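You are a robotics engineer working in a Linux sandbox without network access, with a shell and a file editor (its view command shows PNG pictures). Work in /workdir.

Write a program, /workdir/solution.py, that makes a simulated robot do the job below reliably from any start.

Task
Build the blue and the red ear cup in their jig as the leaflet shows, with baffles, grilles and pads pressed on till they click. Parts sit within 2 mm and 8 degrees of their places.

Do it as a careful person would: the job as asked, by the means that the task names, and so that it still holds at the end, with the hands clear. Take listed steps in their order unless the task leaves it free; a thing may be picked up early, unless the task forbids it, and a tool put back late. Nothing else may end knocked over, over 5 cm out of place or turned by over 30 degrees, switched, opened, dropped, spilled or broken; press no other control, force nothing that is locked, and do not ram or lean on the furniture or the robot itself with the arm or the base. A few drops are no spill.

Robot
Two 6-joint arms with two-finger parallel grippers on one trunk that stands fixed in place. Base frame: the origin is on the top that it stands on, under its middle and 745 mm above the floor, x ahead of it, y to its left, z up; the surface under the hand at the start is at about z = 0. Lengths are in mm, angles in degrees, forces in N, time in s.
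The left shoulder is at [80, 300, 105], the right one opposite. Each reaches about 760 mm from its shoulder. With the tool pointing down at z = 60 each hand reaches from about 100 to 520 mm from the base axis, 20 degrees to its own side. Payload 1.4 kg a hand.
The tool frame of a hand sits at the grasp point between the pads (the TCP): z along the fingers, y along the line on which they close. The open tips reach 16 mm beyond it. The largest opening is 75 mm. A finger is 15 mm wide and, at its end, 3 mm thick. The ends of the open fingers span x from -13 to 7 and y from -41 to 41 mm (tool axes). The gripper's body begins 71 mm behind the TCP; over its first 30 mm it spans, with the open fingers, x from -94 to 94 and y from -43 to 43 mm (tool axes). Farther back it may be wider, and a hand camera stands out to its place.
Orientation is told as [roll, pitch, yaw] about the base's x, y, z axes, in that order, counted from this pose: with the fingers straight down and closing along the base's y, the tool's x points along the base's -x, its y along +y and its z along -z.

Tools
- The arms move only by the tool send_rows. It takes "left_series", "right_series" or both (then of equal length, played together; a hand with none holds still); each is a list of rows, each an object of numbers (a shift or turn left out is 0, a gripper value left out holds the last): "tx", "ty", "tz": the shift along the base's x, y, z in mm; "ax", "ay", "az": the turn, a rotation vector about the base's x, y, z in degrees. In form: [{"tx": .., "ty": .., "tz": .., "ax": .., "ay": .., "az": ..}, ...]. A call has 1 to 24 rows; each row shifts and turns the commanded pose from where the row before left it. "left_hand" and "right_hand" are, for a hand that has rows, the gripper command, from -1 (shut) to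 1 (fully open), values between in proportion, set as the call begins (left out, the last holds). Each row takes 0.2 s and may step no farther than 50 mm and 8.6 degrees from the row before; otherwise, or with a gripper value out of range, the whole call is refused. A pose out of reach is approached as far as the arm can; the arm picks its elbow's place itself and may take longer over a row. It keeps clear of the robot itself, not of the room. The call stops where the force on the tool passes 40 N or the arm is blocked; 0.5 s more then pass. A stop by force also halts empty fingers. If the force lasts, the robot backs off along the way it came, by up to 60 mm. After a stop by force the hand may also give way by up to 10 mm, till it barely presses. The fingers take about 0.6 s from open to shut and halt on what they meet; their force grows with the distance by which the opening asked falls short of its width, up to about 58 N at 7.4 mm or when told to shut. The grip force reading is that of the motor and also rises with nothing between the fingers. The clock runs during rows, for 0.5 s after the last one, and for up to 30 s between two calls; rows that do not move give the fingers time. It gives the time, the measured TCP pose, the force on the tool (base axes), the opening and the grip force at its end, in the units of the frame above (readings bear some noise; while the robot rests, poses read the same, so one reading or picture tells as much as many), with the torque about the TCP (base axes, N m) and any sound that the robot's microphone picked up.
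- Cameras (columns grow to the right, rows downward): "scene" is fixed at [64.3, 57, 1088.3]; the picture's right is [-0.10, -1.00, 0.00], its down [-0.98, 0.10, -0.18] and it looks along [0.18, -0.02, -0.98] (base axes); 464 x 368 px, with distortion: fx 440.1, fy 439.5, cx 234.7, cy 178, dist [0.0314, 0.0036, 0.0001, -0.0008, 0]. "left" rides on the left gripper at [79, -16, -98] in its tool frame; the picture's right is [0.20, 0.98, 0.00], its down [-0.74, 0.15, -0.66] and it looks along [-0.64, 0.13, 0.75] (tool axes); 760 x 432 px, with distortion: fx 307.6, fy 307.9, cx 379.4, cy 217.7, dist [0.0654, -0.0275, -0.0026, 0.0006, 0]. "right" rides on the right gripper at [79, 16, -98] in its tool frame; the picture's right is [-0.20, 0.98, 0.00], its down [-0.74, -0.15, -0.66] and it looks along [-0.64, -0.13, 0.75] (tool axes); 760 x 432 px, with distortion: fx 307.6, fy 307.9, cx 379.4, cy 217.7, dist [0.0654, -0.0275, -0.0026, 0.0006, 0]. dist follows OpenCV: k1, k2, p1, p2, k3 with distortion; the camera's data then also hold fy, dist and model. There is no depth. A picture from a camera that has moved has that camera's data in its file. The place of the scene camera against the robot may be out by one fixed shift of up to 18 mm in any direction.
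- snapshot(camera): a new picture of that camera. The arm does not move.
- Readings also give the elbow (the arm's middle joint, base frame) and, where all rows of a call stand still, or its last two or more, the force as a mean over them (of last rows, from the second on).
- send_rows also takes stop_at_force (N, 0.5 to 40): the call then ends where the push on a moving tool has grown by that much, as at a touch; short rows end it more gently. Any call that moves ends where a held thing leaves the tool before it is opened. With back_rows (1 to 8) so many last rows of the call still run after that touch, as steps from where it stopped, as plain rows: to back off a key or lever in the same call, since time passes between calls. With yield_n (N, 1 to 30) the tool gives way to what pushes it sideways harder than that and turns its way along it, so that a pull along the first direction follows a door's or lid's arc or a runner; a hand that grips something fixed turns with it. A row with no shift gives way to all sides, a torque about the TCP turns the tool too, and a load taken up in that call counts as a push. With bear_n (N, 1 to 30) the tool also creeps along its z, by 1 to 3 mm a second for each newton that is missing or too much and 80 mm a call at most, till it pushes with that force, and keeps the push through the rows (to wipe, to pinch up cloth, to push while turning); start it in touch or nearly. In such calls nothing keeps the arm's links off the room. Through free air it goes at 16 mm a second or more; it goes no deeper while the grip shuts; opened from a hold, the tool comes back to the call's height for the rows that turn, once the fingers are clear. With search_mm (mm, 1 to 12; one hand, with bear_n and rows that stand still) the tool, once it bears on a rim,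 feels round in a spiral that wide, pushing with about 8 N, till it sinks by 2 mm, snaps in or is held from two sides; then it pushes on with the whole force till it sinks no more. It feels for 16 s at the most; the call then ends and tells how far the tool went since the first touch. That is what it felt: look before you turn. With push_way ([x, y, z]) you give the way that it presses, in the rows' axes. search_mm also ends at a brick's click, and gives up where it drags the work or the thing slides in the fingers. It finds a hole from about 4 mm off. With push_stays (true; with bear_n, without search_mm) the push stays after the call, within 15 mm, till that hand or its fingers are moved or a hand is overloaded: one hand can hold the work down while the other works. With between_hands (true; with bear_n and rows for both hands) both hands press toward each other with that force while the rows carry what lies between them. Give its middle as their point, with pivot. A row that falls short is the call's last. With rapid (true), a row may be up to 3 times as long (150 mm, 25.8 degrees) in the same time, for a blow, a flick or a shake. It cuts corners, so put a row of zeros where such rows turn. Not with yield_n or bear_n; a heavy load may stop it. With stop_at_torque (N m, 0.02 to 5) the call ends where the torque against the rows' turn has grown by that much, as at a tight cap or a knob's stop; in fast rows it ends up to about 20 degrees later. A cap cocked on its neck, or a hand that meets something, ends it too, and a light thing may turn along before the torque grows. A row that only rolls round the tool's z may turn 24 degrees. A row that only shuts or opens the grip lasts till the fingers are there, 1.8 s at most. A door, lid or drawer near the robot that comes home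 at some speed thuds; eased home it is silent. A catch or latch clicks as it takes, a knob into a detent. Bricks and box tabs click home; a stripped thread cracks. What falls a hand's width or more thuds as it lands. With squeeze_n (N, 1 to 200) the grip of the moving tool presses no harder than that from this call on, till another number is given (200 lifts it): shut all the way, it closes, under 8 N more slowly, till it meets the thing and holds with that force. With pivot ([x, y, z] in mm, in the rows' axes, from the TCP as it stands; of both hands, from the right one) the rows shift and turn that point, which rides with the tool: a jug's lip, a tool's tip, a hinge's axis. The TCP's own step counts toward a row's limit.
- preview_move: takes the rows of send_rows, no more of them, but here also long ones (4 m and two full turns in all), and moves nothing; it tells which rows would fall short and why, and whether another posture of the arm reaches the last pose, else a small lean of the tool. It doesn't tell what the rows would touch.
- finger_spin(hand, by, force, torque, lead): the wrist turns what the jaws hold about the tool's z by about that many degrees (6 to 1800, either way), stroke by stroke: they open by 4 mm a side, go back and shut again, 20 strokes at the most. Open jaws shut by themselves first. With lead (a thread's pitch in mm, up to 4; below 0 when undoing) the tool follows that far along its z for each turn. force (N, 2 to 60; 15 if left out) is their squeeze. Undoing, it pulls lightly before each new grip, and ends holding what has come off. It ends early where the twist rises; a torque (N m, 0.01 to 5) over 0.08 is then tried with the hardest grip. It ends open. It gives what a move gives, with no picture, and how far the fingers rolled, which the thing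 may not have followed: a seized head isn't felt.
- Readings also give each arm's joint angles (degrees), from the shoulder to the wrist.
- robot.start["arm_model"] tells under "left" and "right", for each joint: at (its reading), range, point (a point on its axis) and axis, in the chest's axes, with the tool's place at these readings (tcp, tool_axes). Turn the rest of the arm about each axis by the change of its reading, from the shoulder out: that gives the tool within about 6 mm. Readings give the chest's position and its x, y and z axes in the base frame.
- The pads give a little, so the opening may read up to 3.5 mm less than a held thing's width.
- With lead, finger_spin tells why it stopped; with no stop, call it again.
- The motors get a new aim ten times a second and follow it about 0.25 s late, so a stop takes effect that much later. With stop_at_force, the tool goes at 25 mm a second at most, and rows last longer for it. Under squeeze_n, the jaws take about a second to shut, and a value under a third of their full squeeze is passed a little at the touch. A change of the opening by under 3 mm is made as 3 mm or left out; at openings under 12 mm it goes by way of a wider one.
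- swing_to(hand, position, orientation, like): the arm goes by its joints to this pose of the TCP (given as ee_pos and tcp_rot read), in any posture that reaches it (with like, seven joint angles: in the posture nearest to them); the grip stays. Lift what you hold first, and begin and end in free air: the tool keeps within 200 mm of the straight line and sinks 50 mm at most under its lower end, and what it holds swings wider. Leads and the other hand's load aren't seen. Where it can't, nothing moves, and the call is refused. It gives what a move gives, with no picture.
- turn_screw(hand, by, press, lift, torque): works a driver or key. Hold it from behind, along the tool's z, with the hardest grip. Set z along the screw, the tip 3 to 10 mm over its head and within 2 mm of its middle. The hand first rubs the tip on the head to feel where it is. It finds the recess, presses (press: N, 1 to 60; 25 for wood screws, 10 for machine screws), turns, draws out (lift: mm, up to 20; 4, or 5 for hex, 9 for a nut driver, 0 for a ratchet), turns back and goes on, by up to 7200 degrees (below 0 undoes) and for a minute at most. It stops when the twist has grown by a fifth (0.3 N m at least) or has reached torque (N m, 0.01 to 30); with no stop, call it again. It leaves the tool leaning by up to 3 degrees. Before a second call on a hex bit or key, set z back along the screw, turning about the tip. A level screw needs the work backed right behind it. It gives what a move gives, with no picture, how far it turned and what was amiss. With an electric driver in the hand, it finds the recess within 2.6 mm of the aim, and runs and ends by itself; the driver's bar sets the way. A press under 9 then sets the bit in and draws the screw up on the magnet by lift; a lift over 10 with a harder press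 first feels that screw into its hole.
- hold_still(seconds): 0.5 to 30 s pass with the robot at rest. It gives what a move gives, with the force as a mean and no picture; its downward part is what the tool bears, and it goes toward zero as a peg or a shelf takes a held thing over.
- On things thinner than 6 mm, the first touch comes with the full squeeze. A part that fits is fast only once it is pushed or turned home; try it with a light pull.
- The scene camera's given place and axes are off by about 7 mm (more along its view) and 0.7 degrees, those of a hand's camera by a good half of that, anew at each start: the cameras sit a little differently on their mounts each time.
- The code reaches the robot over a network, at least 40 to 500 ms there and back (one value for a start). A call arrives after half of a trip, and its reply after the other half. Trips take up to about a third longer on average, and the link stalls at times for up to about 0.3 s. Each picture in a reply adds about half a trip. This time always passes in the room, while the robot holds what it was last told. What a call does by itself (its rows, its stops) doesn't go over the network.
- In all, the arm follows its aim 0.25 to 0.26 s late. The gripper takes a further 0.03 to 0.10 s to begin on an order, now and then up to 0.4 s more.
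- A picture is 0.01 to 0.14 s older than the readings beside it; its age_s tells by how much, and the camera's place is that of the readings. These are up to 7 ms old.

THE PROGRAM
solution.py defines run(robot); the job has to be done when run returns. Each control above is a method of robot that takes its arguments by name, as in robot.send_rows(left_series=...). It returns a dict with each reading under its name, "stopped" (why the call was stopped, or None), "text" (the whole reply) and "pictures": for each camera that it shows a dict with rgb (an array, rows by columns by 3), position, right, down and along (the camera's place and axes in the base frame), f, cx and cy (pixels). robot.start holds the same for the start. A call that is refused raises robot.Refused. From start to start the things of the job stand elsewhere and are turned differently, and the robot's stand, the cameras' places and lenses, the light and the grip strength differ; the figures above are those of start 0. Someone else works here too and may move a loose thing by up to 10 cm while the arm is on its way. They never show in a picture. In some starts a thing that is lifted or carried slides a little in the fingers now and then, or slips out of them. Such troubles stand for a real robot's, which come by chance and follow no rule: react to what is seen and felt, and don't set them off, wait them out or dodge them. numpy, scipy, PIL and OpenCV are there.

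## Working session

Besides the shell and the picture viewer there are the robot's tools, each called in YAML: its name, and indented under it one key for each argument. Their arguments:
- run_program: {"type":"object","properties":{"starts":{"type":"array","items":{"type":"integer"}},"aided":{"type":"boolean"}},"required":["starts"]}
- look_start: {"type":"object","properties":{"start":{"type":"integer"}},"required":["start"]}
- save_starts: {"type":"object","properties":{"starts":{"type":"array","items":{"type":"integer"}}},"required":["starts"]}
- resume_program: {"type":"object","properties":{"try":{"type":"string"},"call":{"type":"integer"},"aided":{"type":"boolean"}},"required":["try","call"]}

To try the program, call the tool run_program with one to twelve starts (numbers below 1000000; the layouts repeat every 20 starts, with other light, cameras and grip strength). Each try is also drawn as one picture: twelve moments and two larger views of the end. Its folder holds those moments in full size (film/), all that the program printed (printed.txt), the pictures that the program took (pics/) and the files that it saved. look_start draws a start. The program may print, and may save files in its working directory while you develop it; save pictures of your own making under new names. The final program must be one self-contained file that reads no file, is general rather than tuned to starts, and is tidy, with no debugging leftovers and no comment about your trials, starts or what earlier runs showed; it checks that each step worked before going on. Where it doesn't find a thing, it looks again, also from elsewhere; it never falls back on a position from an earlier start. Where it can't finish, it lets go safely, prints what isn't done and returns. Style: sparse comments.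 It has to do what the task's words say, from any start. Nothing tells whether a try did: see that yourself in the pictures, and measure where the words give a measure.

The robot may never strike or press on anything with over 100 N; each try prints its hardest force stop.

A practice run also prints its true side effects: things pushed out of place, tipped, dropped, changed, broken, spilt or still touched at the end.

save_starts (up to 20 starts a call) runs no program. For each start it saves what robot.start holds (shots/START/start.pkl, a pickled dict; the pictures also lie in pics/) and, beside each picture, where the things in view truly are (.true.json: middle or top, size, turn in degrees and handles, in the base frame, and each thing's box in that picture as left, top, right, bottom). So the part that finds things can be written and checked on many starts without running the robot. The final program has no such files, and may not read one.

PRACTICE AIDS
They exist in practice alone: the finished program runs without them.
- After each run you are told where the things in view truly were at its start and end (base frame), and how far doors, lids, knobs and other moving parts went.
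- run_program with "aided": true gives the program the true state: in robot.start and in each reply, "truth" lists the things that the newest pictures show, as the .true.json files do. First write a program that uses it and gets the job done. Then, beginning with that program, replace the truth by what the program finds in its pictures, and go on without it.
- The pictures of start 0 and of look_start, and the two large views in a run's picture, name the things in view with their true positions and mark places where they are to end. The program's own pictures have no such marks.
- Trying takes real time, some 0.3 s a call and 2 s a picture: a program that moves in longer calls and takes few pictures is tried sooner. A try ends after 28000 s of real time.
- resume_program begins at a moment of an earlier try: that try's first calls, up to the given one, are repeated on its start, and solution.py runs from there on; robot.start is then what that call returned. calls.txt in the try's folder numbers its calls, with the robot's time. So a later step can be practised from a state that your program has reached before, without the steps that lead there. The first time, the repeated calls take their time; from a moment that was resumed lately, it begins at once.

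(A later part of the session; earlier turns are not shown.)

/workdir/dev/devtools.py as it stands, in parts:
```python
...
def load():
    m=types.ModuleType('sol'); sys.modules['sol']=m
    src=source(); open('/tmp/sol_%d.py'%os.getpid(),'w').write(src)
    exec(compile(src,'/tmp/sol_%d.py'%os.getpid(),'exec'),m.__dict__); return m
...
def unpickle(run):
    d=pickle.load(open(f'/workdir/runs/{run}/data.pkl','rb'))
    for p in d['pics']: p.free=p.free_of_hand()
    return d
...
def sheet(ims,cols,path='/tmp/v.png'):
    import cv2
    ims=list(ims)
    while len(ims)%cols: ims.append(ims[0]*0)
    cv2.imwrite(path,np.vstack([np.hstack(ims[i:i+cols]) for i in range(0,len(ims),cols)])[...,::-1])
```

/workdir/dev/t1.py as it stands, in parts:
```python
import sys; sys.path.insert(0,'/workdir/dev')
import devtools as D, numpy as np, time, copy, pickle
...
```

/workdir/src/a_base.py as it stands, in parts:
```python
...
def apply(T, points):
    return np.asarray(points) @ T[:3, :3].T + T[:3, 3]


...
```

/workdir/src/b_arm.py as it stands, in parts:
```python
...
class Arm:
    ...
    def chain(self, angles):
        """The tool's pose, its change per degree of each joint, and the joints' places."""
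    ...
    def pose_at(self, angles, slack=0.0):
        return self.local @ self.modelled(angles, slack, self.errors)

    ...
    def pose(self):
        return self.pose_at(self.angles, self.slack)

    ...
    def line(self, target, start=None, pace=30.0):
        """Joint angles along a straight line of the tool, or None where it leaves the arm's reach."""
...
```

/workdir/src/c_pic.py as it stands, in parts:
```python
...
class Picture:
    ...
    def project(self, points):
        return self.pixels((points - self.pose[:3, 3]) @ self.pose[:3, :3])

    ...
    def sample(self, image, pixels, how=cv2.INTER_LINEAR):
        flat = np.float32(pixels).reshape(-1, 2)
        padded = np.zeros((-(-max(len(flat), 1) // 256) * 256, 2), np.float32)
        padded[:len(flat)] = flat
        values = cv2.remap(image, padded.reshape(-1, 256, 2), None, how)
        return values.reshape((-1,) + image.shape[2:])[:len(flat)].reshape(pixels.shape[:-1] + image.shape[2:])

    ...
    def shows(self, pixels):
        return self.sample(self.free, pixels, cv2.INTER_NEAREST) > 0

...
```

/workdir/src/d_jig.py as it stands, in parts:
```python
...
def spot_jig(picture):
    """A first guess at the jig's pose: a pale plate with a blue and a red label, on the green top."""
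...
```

View /tmp/v.png

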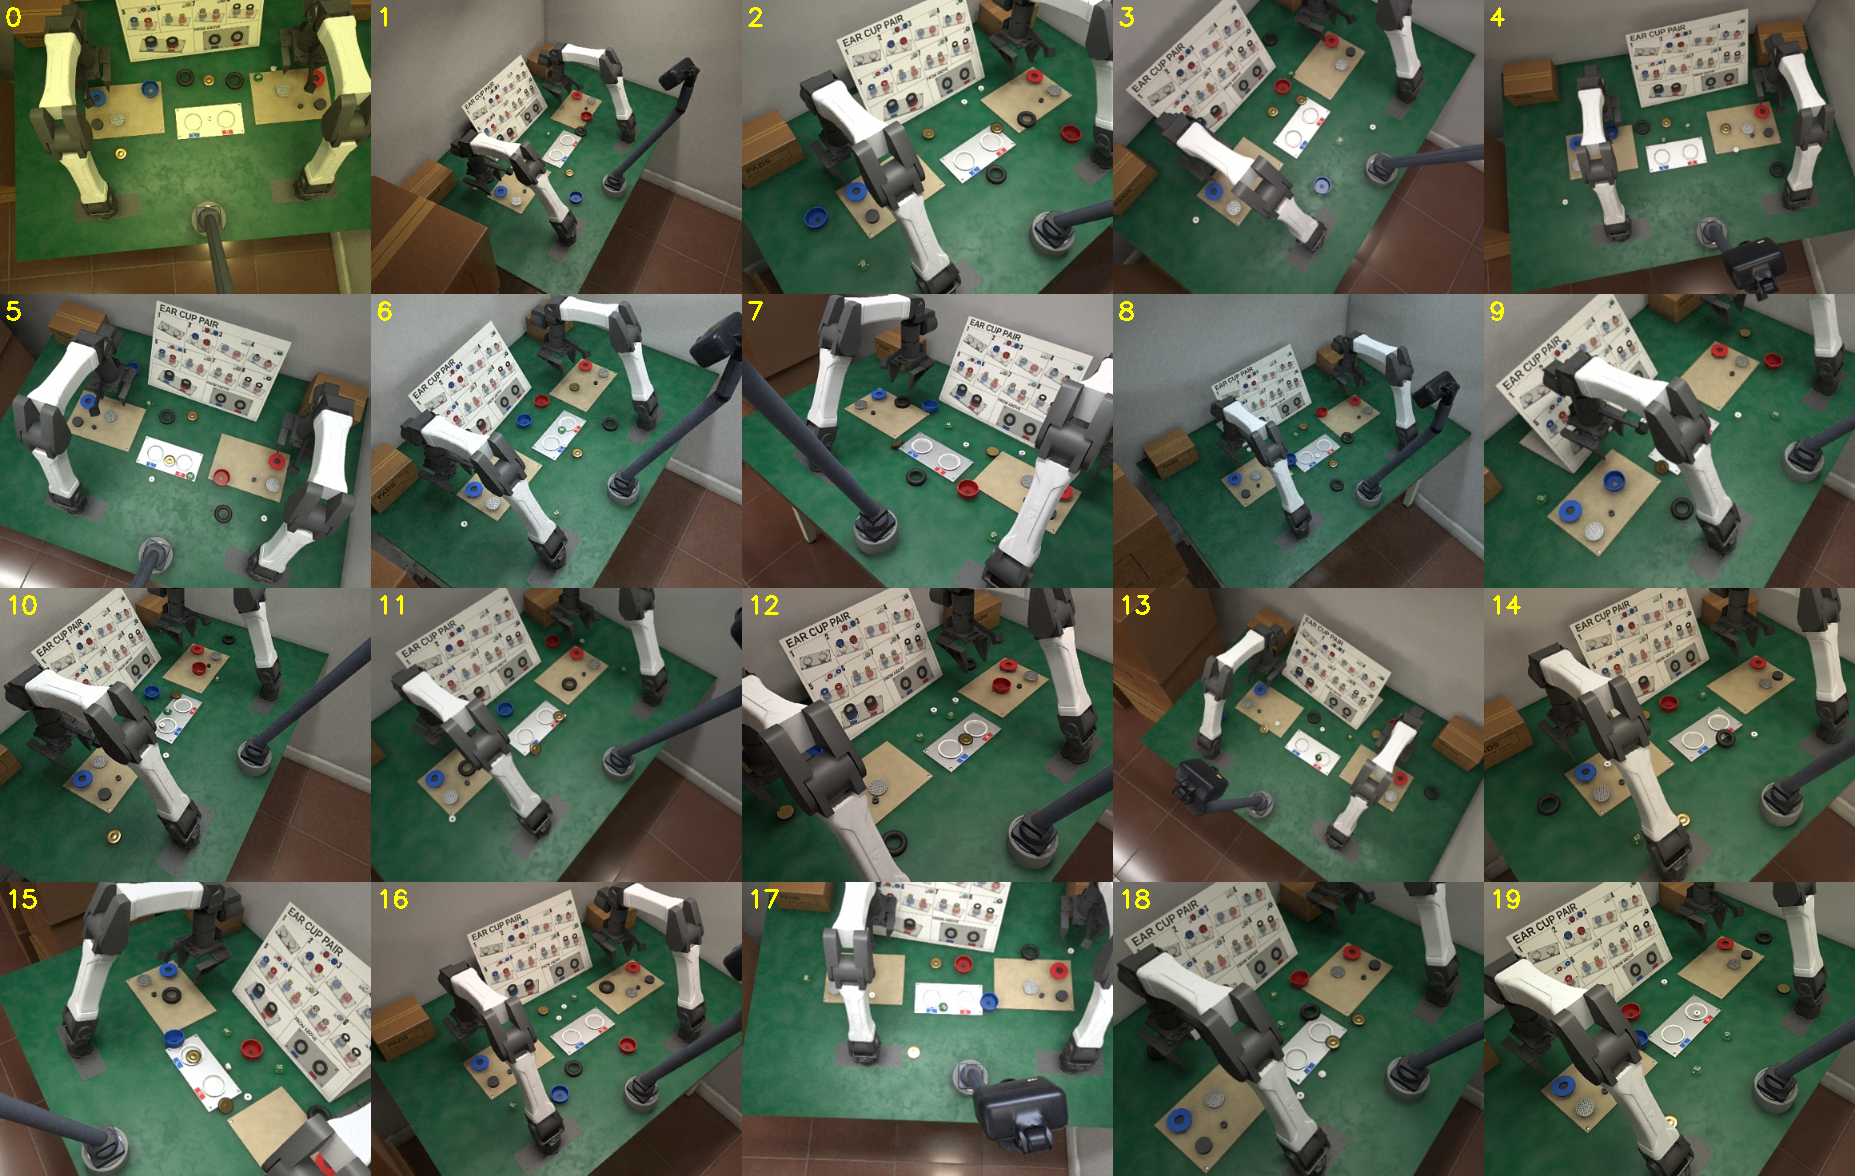

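```bash
cd /workdir; cat > dev/t5.py <<'E'
import sys; sys.path.insert(0,'/workdir/dev')
import devtools as D, numpy as np, cv2
m=D.load(); ims=[]
for run in sys.argv[1:]:
    d=D.unpickle(run); b=d['bench']; c=2.
    xs=np.arange(850,-200,-c); ys=np.arange(900,-800,-c)
    W=np.stack(np.broadcast_arrays(xs[:,None],ys,0.),-1); best=np.zeros(W.shape[:2]); out=np.zeros(W.shape,np.uint8)
    for p in d['pics']:
        px=p.project(W); v=W-p.pose[:3,3]; q=p.shows(px)*(p.pose[2,3]/np.linalg.norm(v,axis=-1))*((v@p.pose[:3,2])>50)
        k=q>best; out[k]=p.sample(p.raw,px)[k]; best=np.maximum(best,q)
    for y in range(-800,900,100): cv2.line(out,(int((900-y)/c),0),(int((900-y)/c),600),(255,255,0),1); cv2.putText(out,str(y),(int((900-y)/c)+2,12),0,.4,(255,255,255))
    for x in range(-200,900,100): cv2.line(out,(0,int((850-x)/c)),(900,int((850-x)/c)),(255,255,0),1); cv2.putText(out,str(x),(2,int((850-x)/c)-2),0,.4,(255,255,255))
    ims.append(out); print(run,b.jig[:3,3])
D.sheet(ims,2)
E
python3 dev/t5.py 012_start35 012_start23 012_start21 012_start22
```

```text
012_start35 [296.88992663  63.41470586   8.        ]
012_start23 [297.80491662  14.53967771   8.        ]
012_start21 [296.33254936 -83.69206654   8.        ]
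012_start22 [297.13701872 -35.00120288   8.        ]
```

View /tmp/v.png

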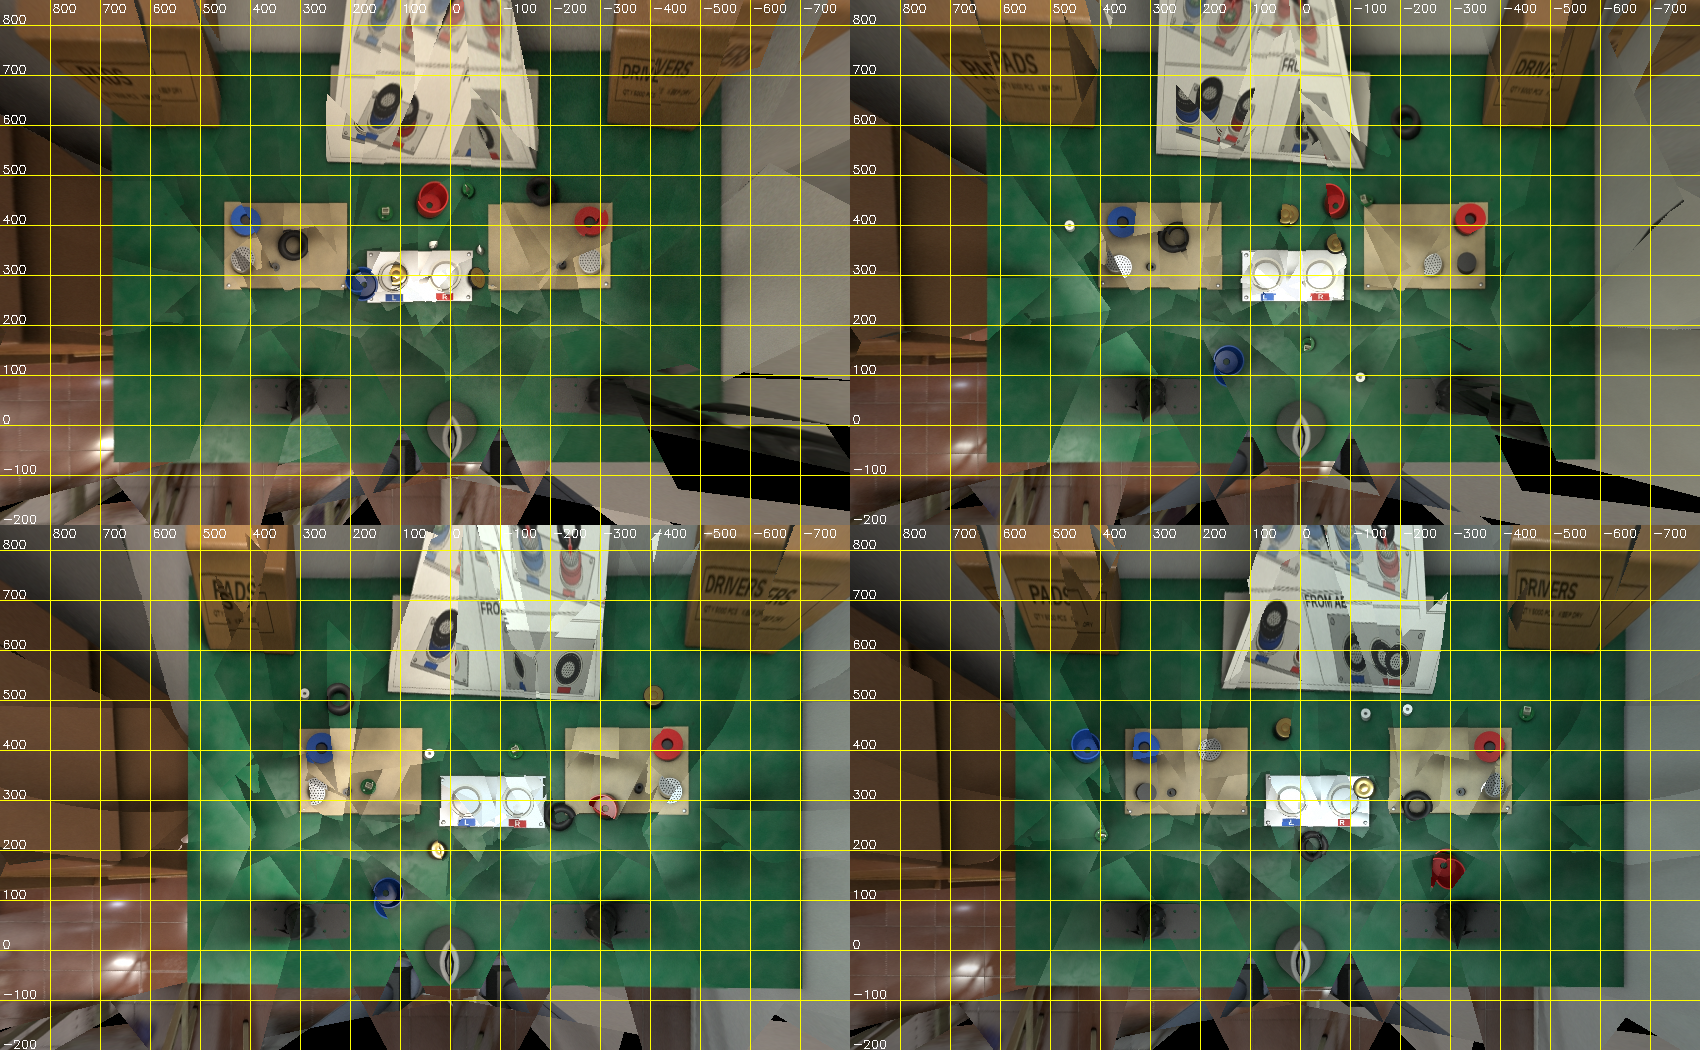

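```bash
cd /workdir; python3 - <<'E'
import sys; sys.path.insert(0,'/workdir/dev')
import devtools as D, numpy as np, cv2
np.set_printoptions(precision=1,suppress=True,linewidth=220)
m=D.load(); ims=[]
for run in ('012_start35','012_start23'):
    d=D.unpickle(run); a=d['bench'].arms[1]
    for s in d['sends'][-2:]:
        T,_,pv=a.chain(s[3]); print(s[3],'aim',s[1],'tcp',a.pose_at(s[3])[:3,3],'cam',(a.pose_at(s[3])@a.mount)[:3,3],'pivots',pv[2],pv[3],pv[4])
    ims+=[p.raw for p in d['pics'][-2:]]
for f in ('012_start35/film/02_24s.png','012_start35/film/04_45s.png'):
    a=cv2.imread('/workdir/runs/'+f); print(a.shape); ims.append(cv2.resize(a[:a.shape[1]*432//760],(760,432),interpolation=cv2.INTER_CUBIC)[...,::-1])
D.sheet(ims,2)
E
```

```text
[-15.4  -8.9 107.1  81.4  90.8  -3. ] aim [-15.7  -8.3 107.3  81.7  90.9  -3.5] tcp [ 240.6 -350.4  149.7] cam [ 169.4 -316.5  244.1] pivots [  39.9 -294.4  366. ] [ 281.8 -361.3  390.4] [ 320.5 -371.9  316.8]
[-43.7  -7.  104.6  84.1  91.1  -3.6] aim [-56.6  -5.1 103.3  80.3  91.8  -4.4] tcp [ 196.5 -426.3  154.8] cam [ 151.7 -366.4  252.4] pivots [  51.1 -291.4  367.2] [ 232.4 -464.6  394.4] [ 259.5 -490.4  319.4]
[-59.7  -6.9 104.9  77.4  89.7  -0.5] aim [-60.2  -5.8 103.5  77.4  89.9  -1.3] tcp [ 173.  -464.   147.9] cam [ 141.8 -386.2  245.8] pivots [  54.  -289.7  367.2] [ 180.5 -506.5  392.6] [ 203.3 -545.6  322. ]
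[-52.9   0.6  97.9  79.1  89.1  52.1] aim [-51.9   2.7  95.4  77.7  88.2  67.6] tcp [ 246.8 -461.3  149.7] cam [ 281.9 -387.1  249.2] pivots [  73.7 -318.1  369.1] [ 225.3 -518.3  392.5] [ 251.1 -552.3  320.2]
(400, 640, 3)
(400, 640, 3)
```

View /tmp/v.png

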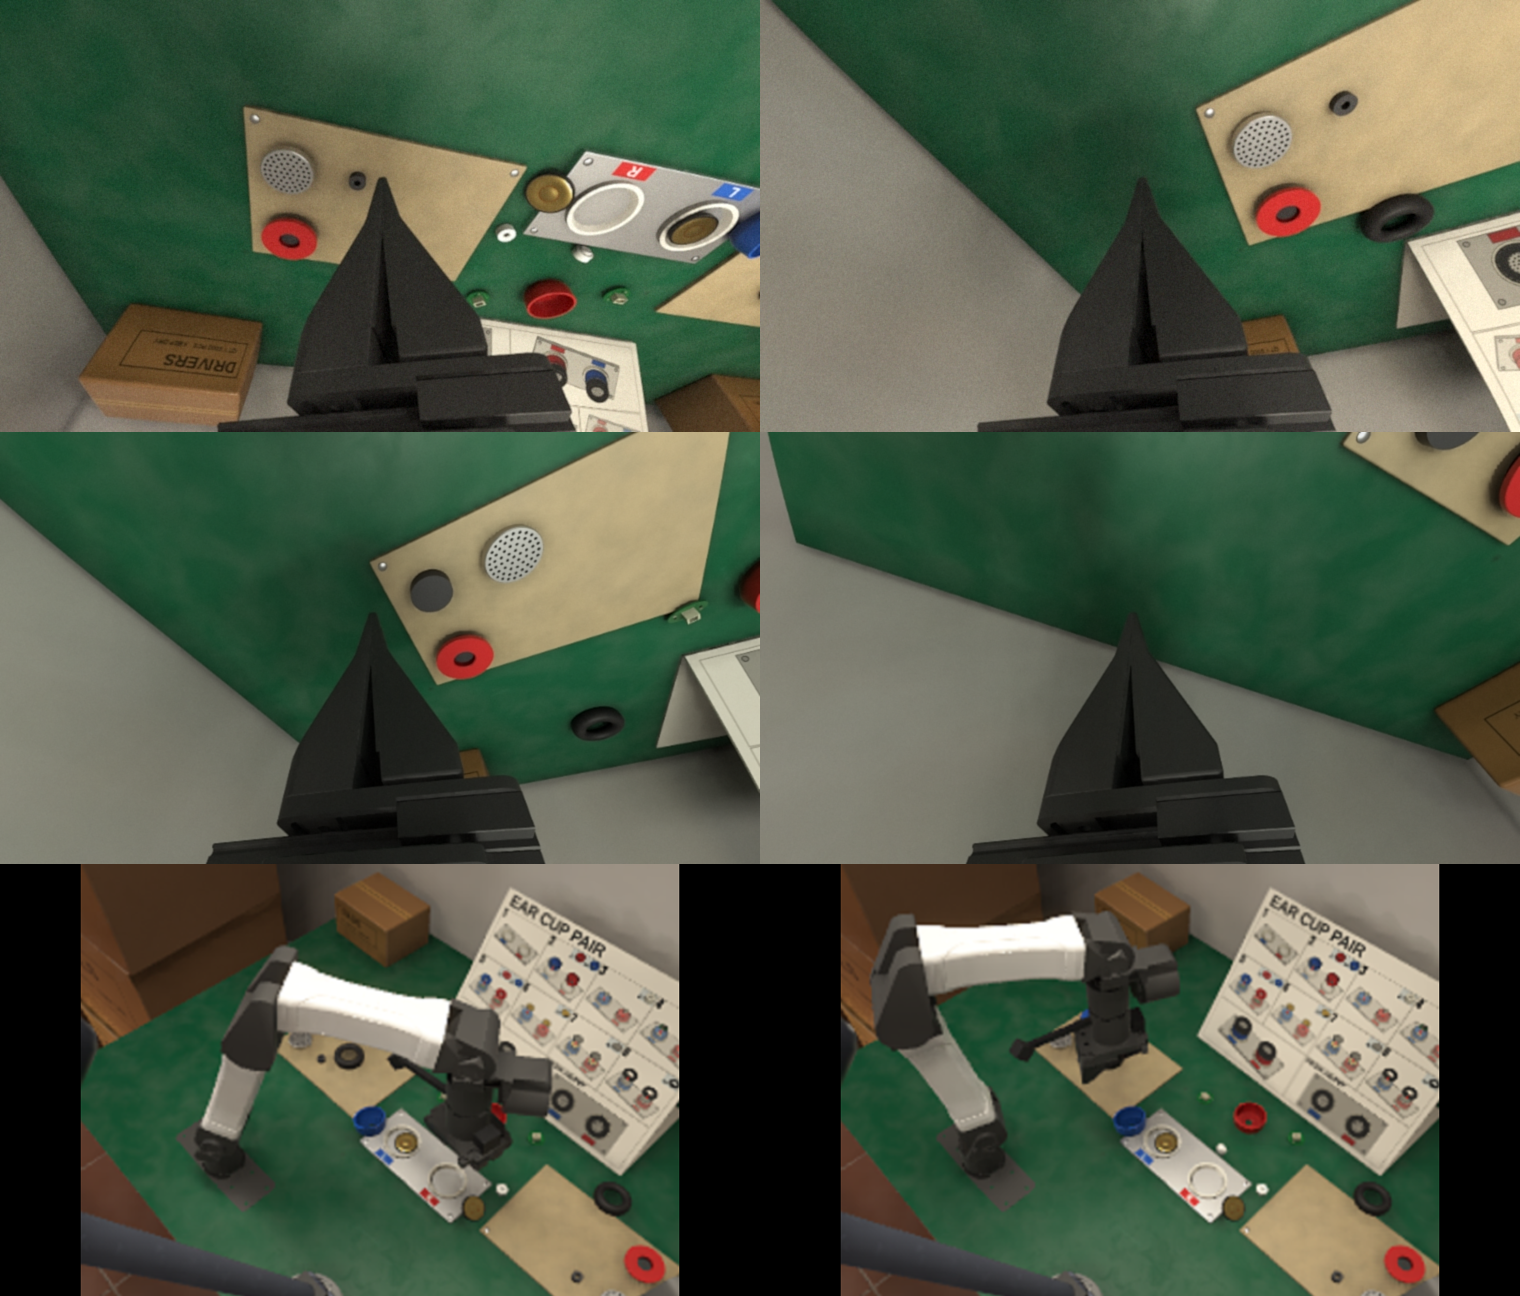

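```bash
cd /workdir; python3 - <<'E'
import sys; sys.path.insert(0,'/workdir/dev')
import devtools as D, numpy as np, cv2
np.set_printoptions(precision=2,suppress=True,linewidth=220)
m=D.load(); d=D.unpickle('012_start38')
for p in d['pics']: s,g=m.spot_jig(p); print(s,g[:3,3])
ims=[p.raw for p in d['pics']]
for run in ('012_start21','012_start26'):
    d=D.unpickle(run); ims+=[d['pics'][1].raw,d['pics'][23].raw]
D.sheet([cv2.resize(i,None,fx=.6,fy=.6,interpolation=cv2.INTER_AREA) for i in ims],4)
E
```

```text
0.021125292 [459. 134.   8.]
0.037599456 [240.  56.   8.]
0.02391939 [480. -97.   8.]
0.0331866 [246.  56.   8.]
```

View /tmp/v.png

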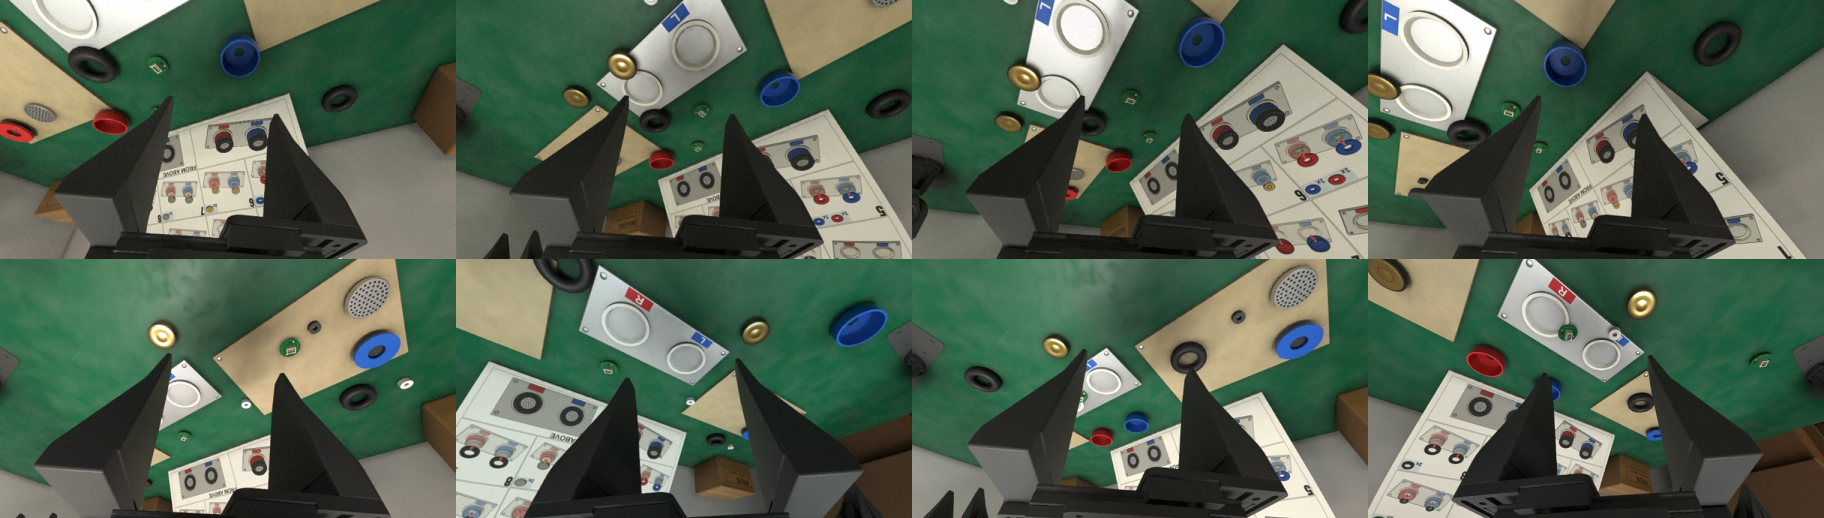

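```bash
cd /workdir; cat > dev/t6.py <<'E'
import sys; sys.path.insert(0,'/workdir/dev')
import devtools as D, numpy as np, cv2
np.set_printoptions(precision=2,suppress=True,linewidth=220)
m=D.load()
rng=np.random.default_rng(0)
for run in ('011_start0','012_start35','012_start23','012_start21','012_start22','012_start26'):
    d=D.unpickle(run); b=d['bench']
    for arm in b.arms:
        P=[p for p in d['pics'] if p.arm is arm]; out=[]
        for box in ((-30,45,-100,100,0),(-150,-70,-200,200,-8),(-10,130,160*arm.sign,300*arm.sign,-2)):
            W=m.apply(b.jig,np.c_[rng.uniform(*box[:2],400),rng.uniform(*sorted(box[2:4]),400),np.full(400,box[4])])
            C=[];B=[]
            for p in P:
                px=p.project(W); k=p.shows(px); c=p.sample(p.raw,px)[k].astype(float)
                if k.sum()>100: B.append(np.median(c[:,1]))
                C.append(c[c.max(1)<245])
            C=np.vstack(C); out.append((np.median((C+1)/(C[:,1:2]+1),0)[::2],np.percentile(B,[0,50,100]).round()))
        f=np.mean([p.raw[250:330,350:410].reshape(-1,3).mean(0) for p in P if p.gap<1],0)
        print(run,arm.side[0],'plate',*out[0],'mat',out[1][0]/out[0][0],out[1][1],'tan',out[2][0]/out[0][0],out[2][1],'finger',(f/f[1])[::2]/out[0][0],f[1].round())
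E
python3 dev/t6.py
```

```text
011_start0 l plate [1.05 0.97] [150. 189. 217.] mat [0.51 0.74] [ 85. 102. 110.] tan [1.1  0.81] [131. 152. 170.] finger [0.98 0.92] 31.0
011_start0 r plate [1.   1.01] [132. 181. 229.] mat [0.51 0.74] [ 79.  91. 112.] tan [1.1 0.8] [130. 144. 167.] finger [0.97 0.93] 29.0
012_start35 l plate [1.06 0.92] [152. 168. 217.] mat [0.52 0.74] [ 79.  91. 105.] tan [1.1  0.79] [115. 142. 159.] finger [0.99 0.95] 33.0
012_start35 r plate [1.04 0.92] [139. 171. 195.] mat [0.51 0.74] [ 85. 100. 113.] tan [1.1  0.79] [122. 152. 181.] finger [0.98 0.93] 36.0
012_start23 l plate [1.   0.95] [137. 182. 220.] mat [0.51 0.74] [ 81.  96. 104.] tan [1.1  0.79] [108. 145. 167.] finger [0.97 0.92] 31.0
012_start23 r plate [1.   0.94] [158. 192. 240.] mat [0.5  0.74] [ 92. 102. 113.] tan [1.1 0.8] [133. 164. 194.] finger [0.97 0.9 ] 31.0
012_start21 l plate [1.03 0.96] [174. 201. 222.] mat [0.51 0.73] [ 95. 118. 135.] tan [1.1 0.8] [129. 163. 218.] finger [0.96 0.93] 33.0
012_start21 r plate [0.95 0.98] [148. 198. 246.] mat [0.51 0.74] [ 79. 102. 120.] tan [1.1 0.8] [134. 166. 187.] finger [0.94 0.94] 33.0
012_start22 l plate [0.98 0.98] [135. 179. 222.] mat [0.52 0.75] [ 78.  98. 116.] tan [1.1 0.8] [117. 145. 172.] finger [0.97 0.93] 28.0
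012_start22 r plate [0.92 1.01] [146. 197. 239.] mat [0.52 0.75] [ 91. 101. 111.] tan [1.1 0.8] [131. 151. 173.] finger [0.95 0.94] 32.0
012_start26 l plate [1.   0.96] [159. 196. 211.] mat [0.54 0.75] [ 91. 109. 119.] tan [1.1 0.8] [118. 146. 192.] finger [0.99 0.93] 31.0
012_start26 r plate [0.99 0.97] [142. 176. 222.] mat [0.51 0.74] [ 75.  93. 102.] tan [1.11 0.79] [125. 144. 162.] finger [0.98 0.93] 31.0
```

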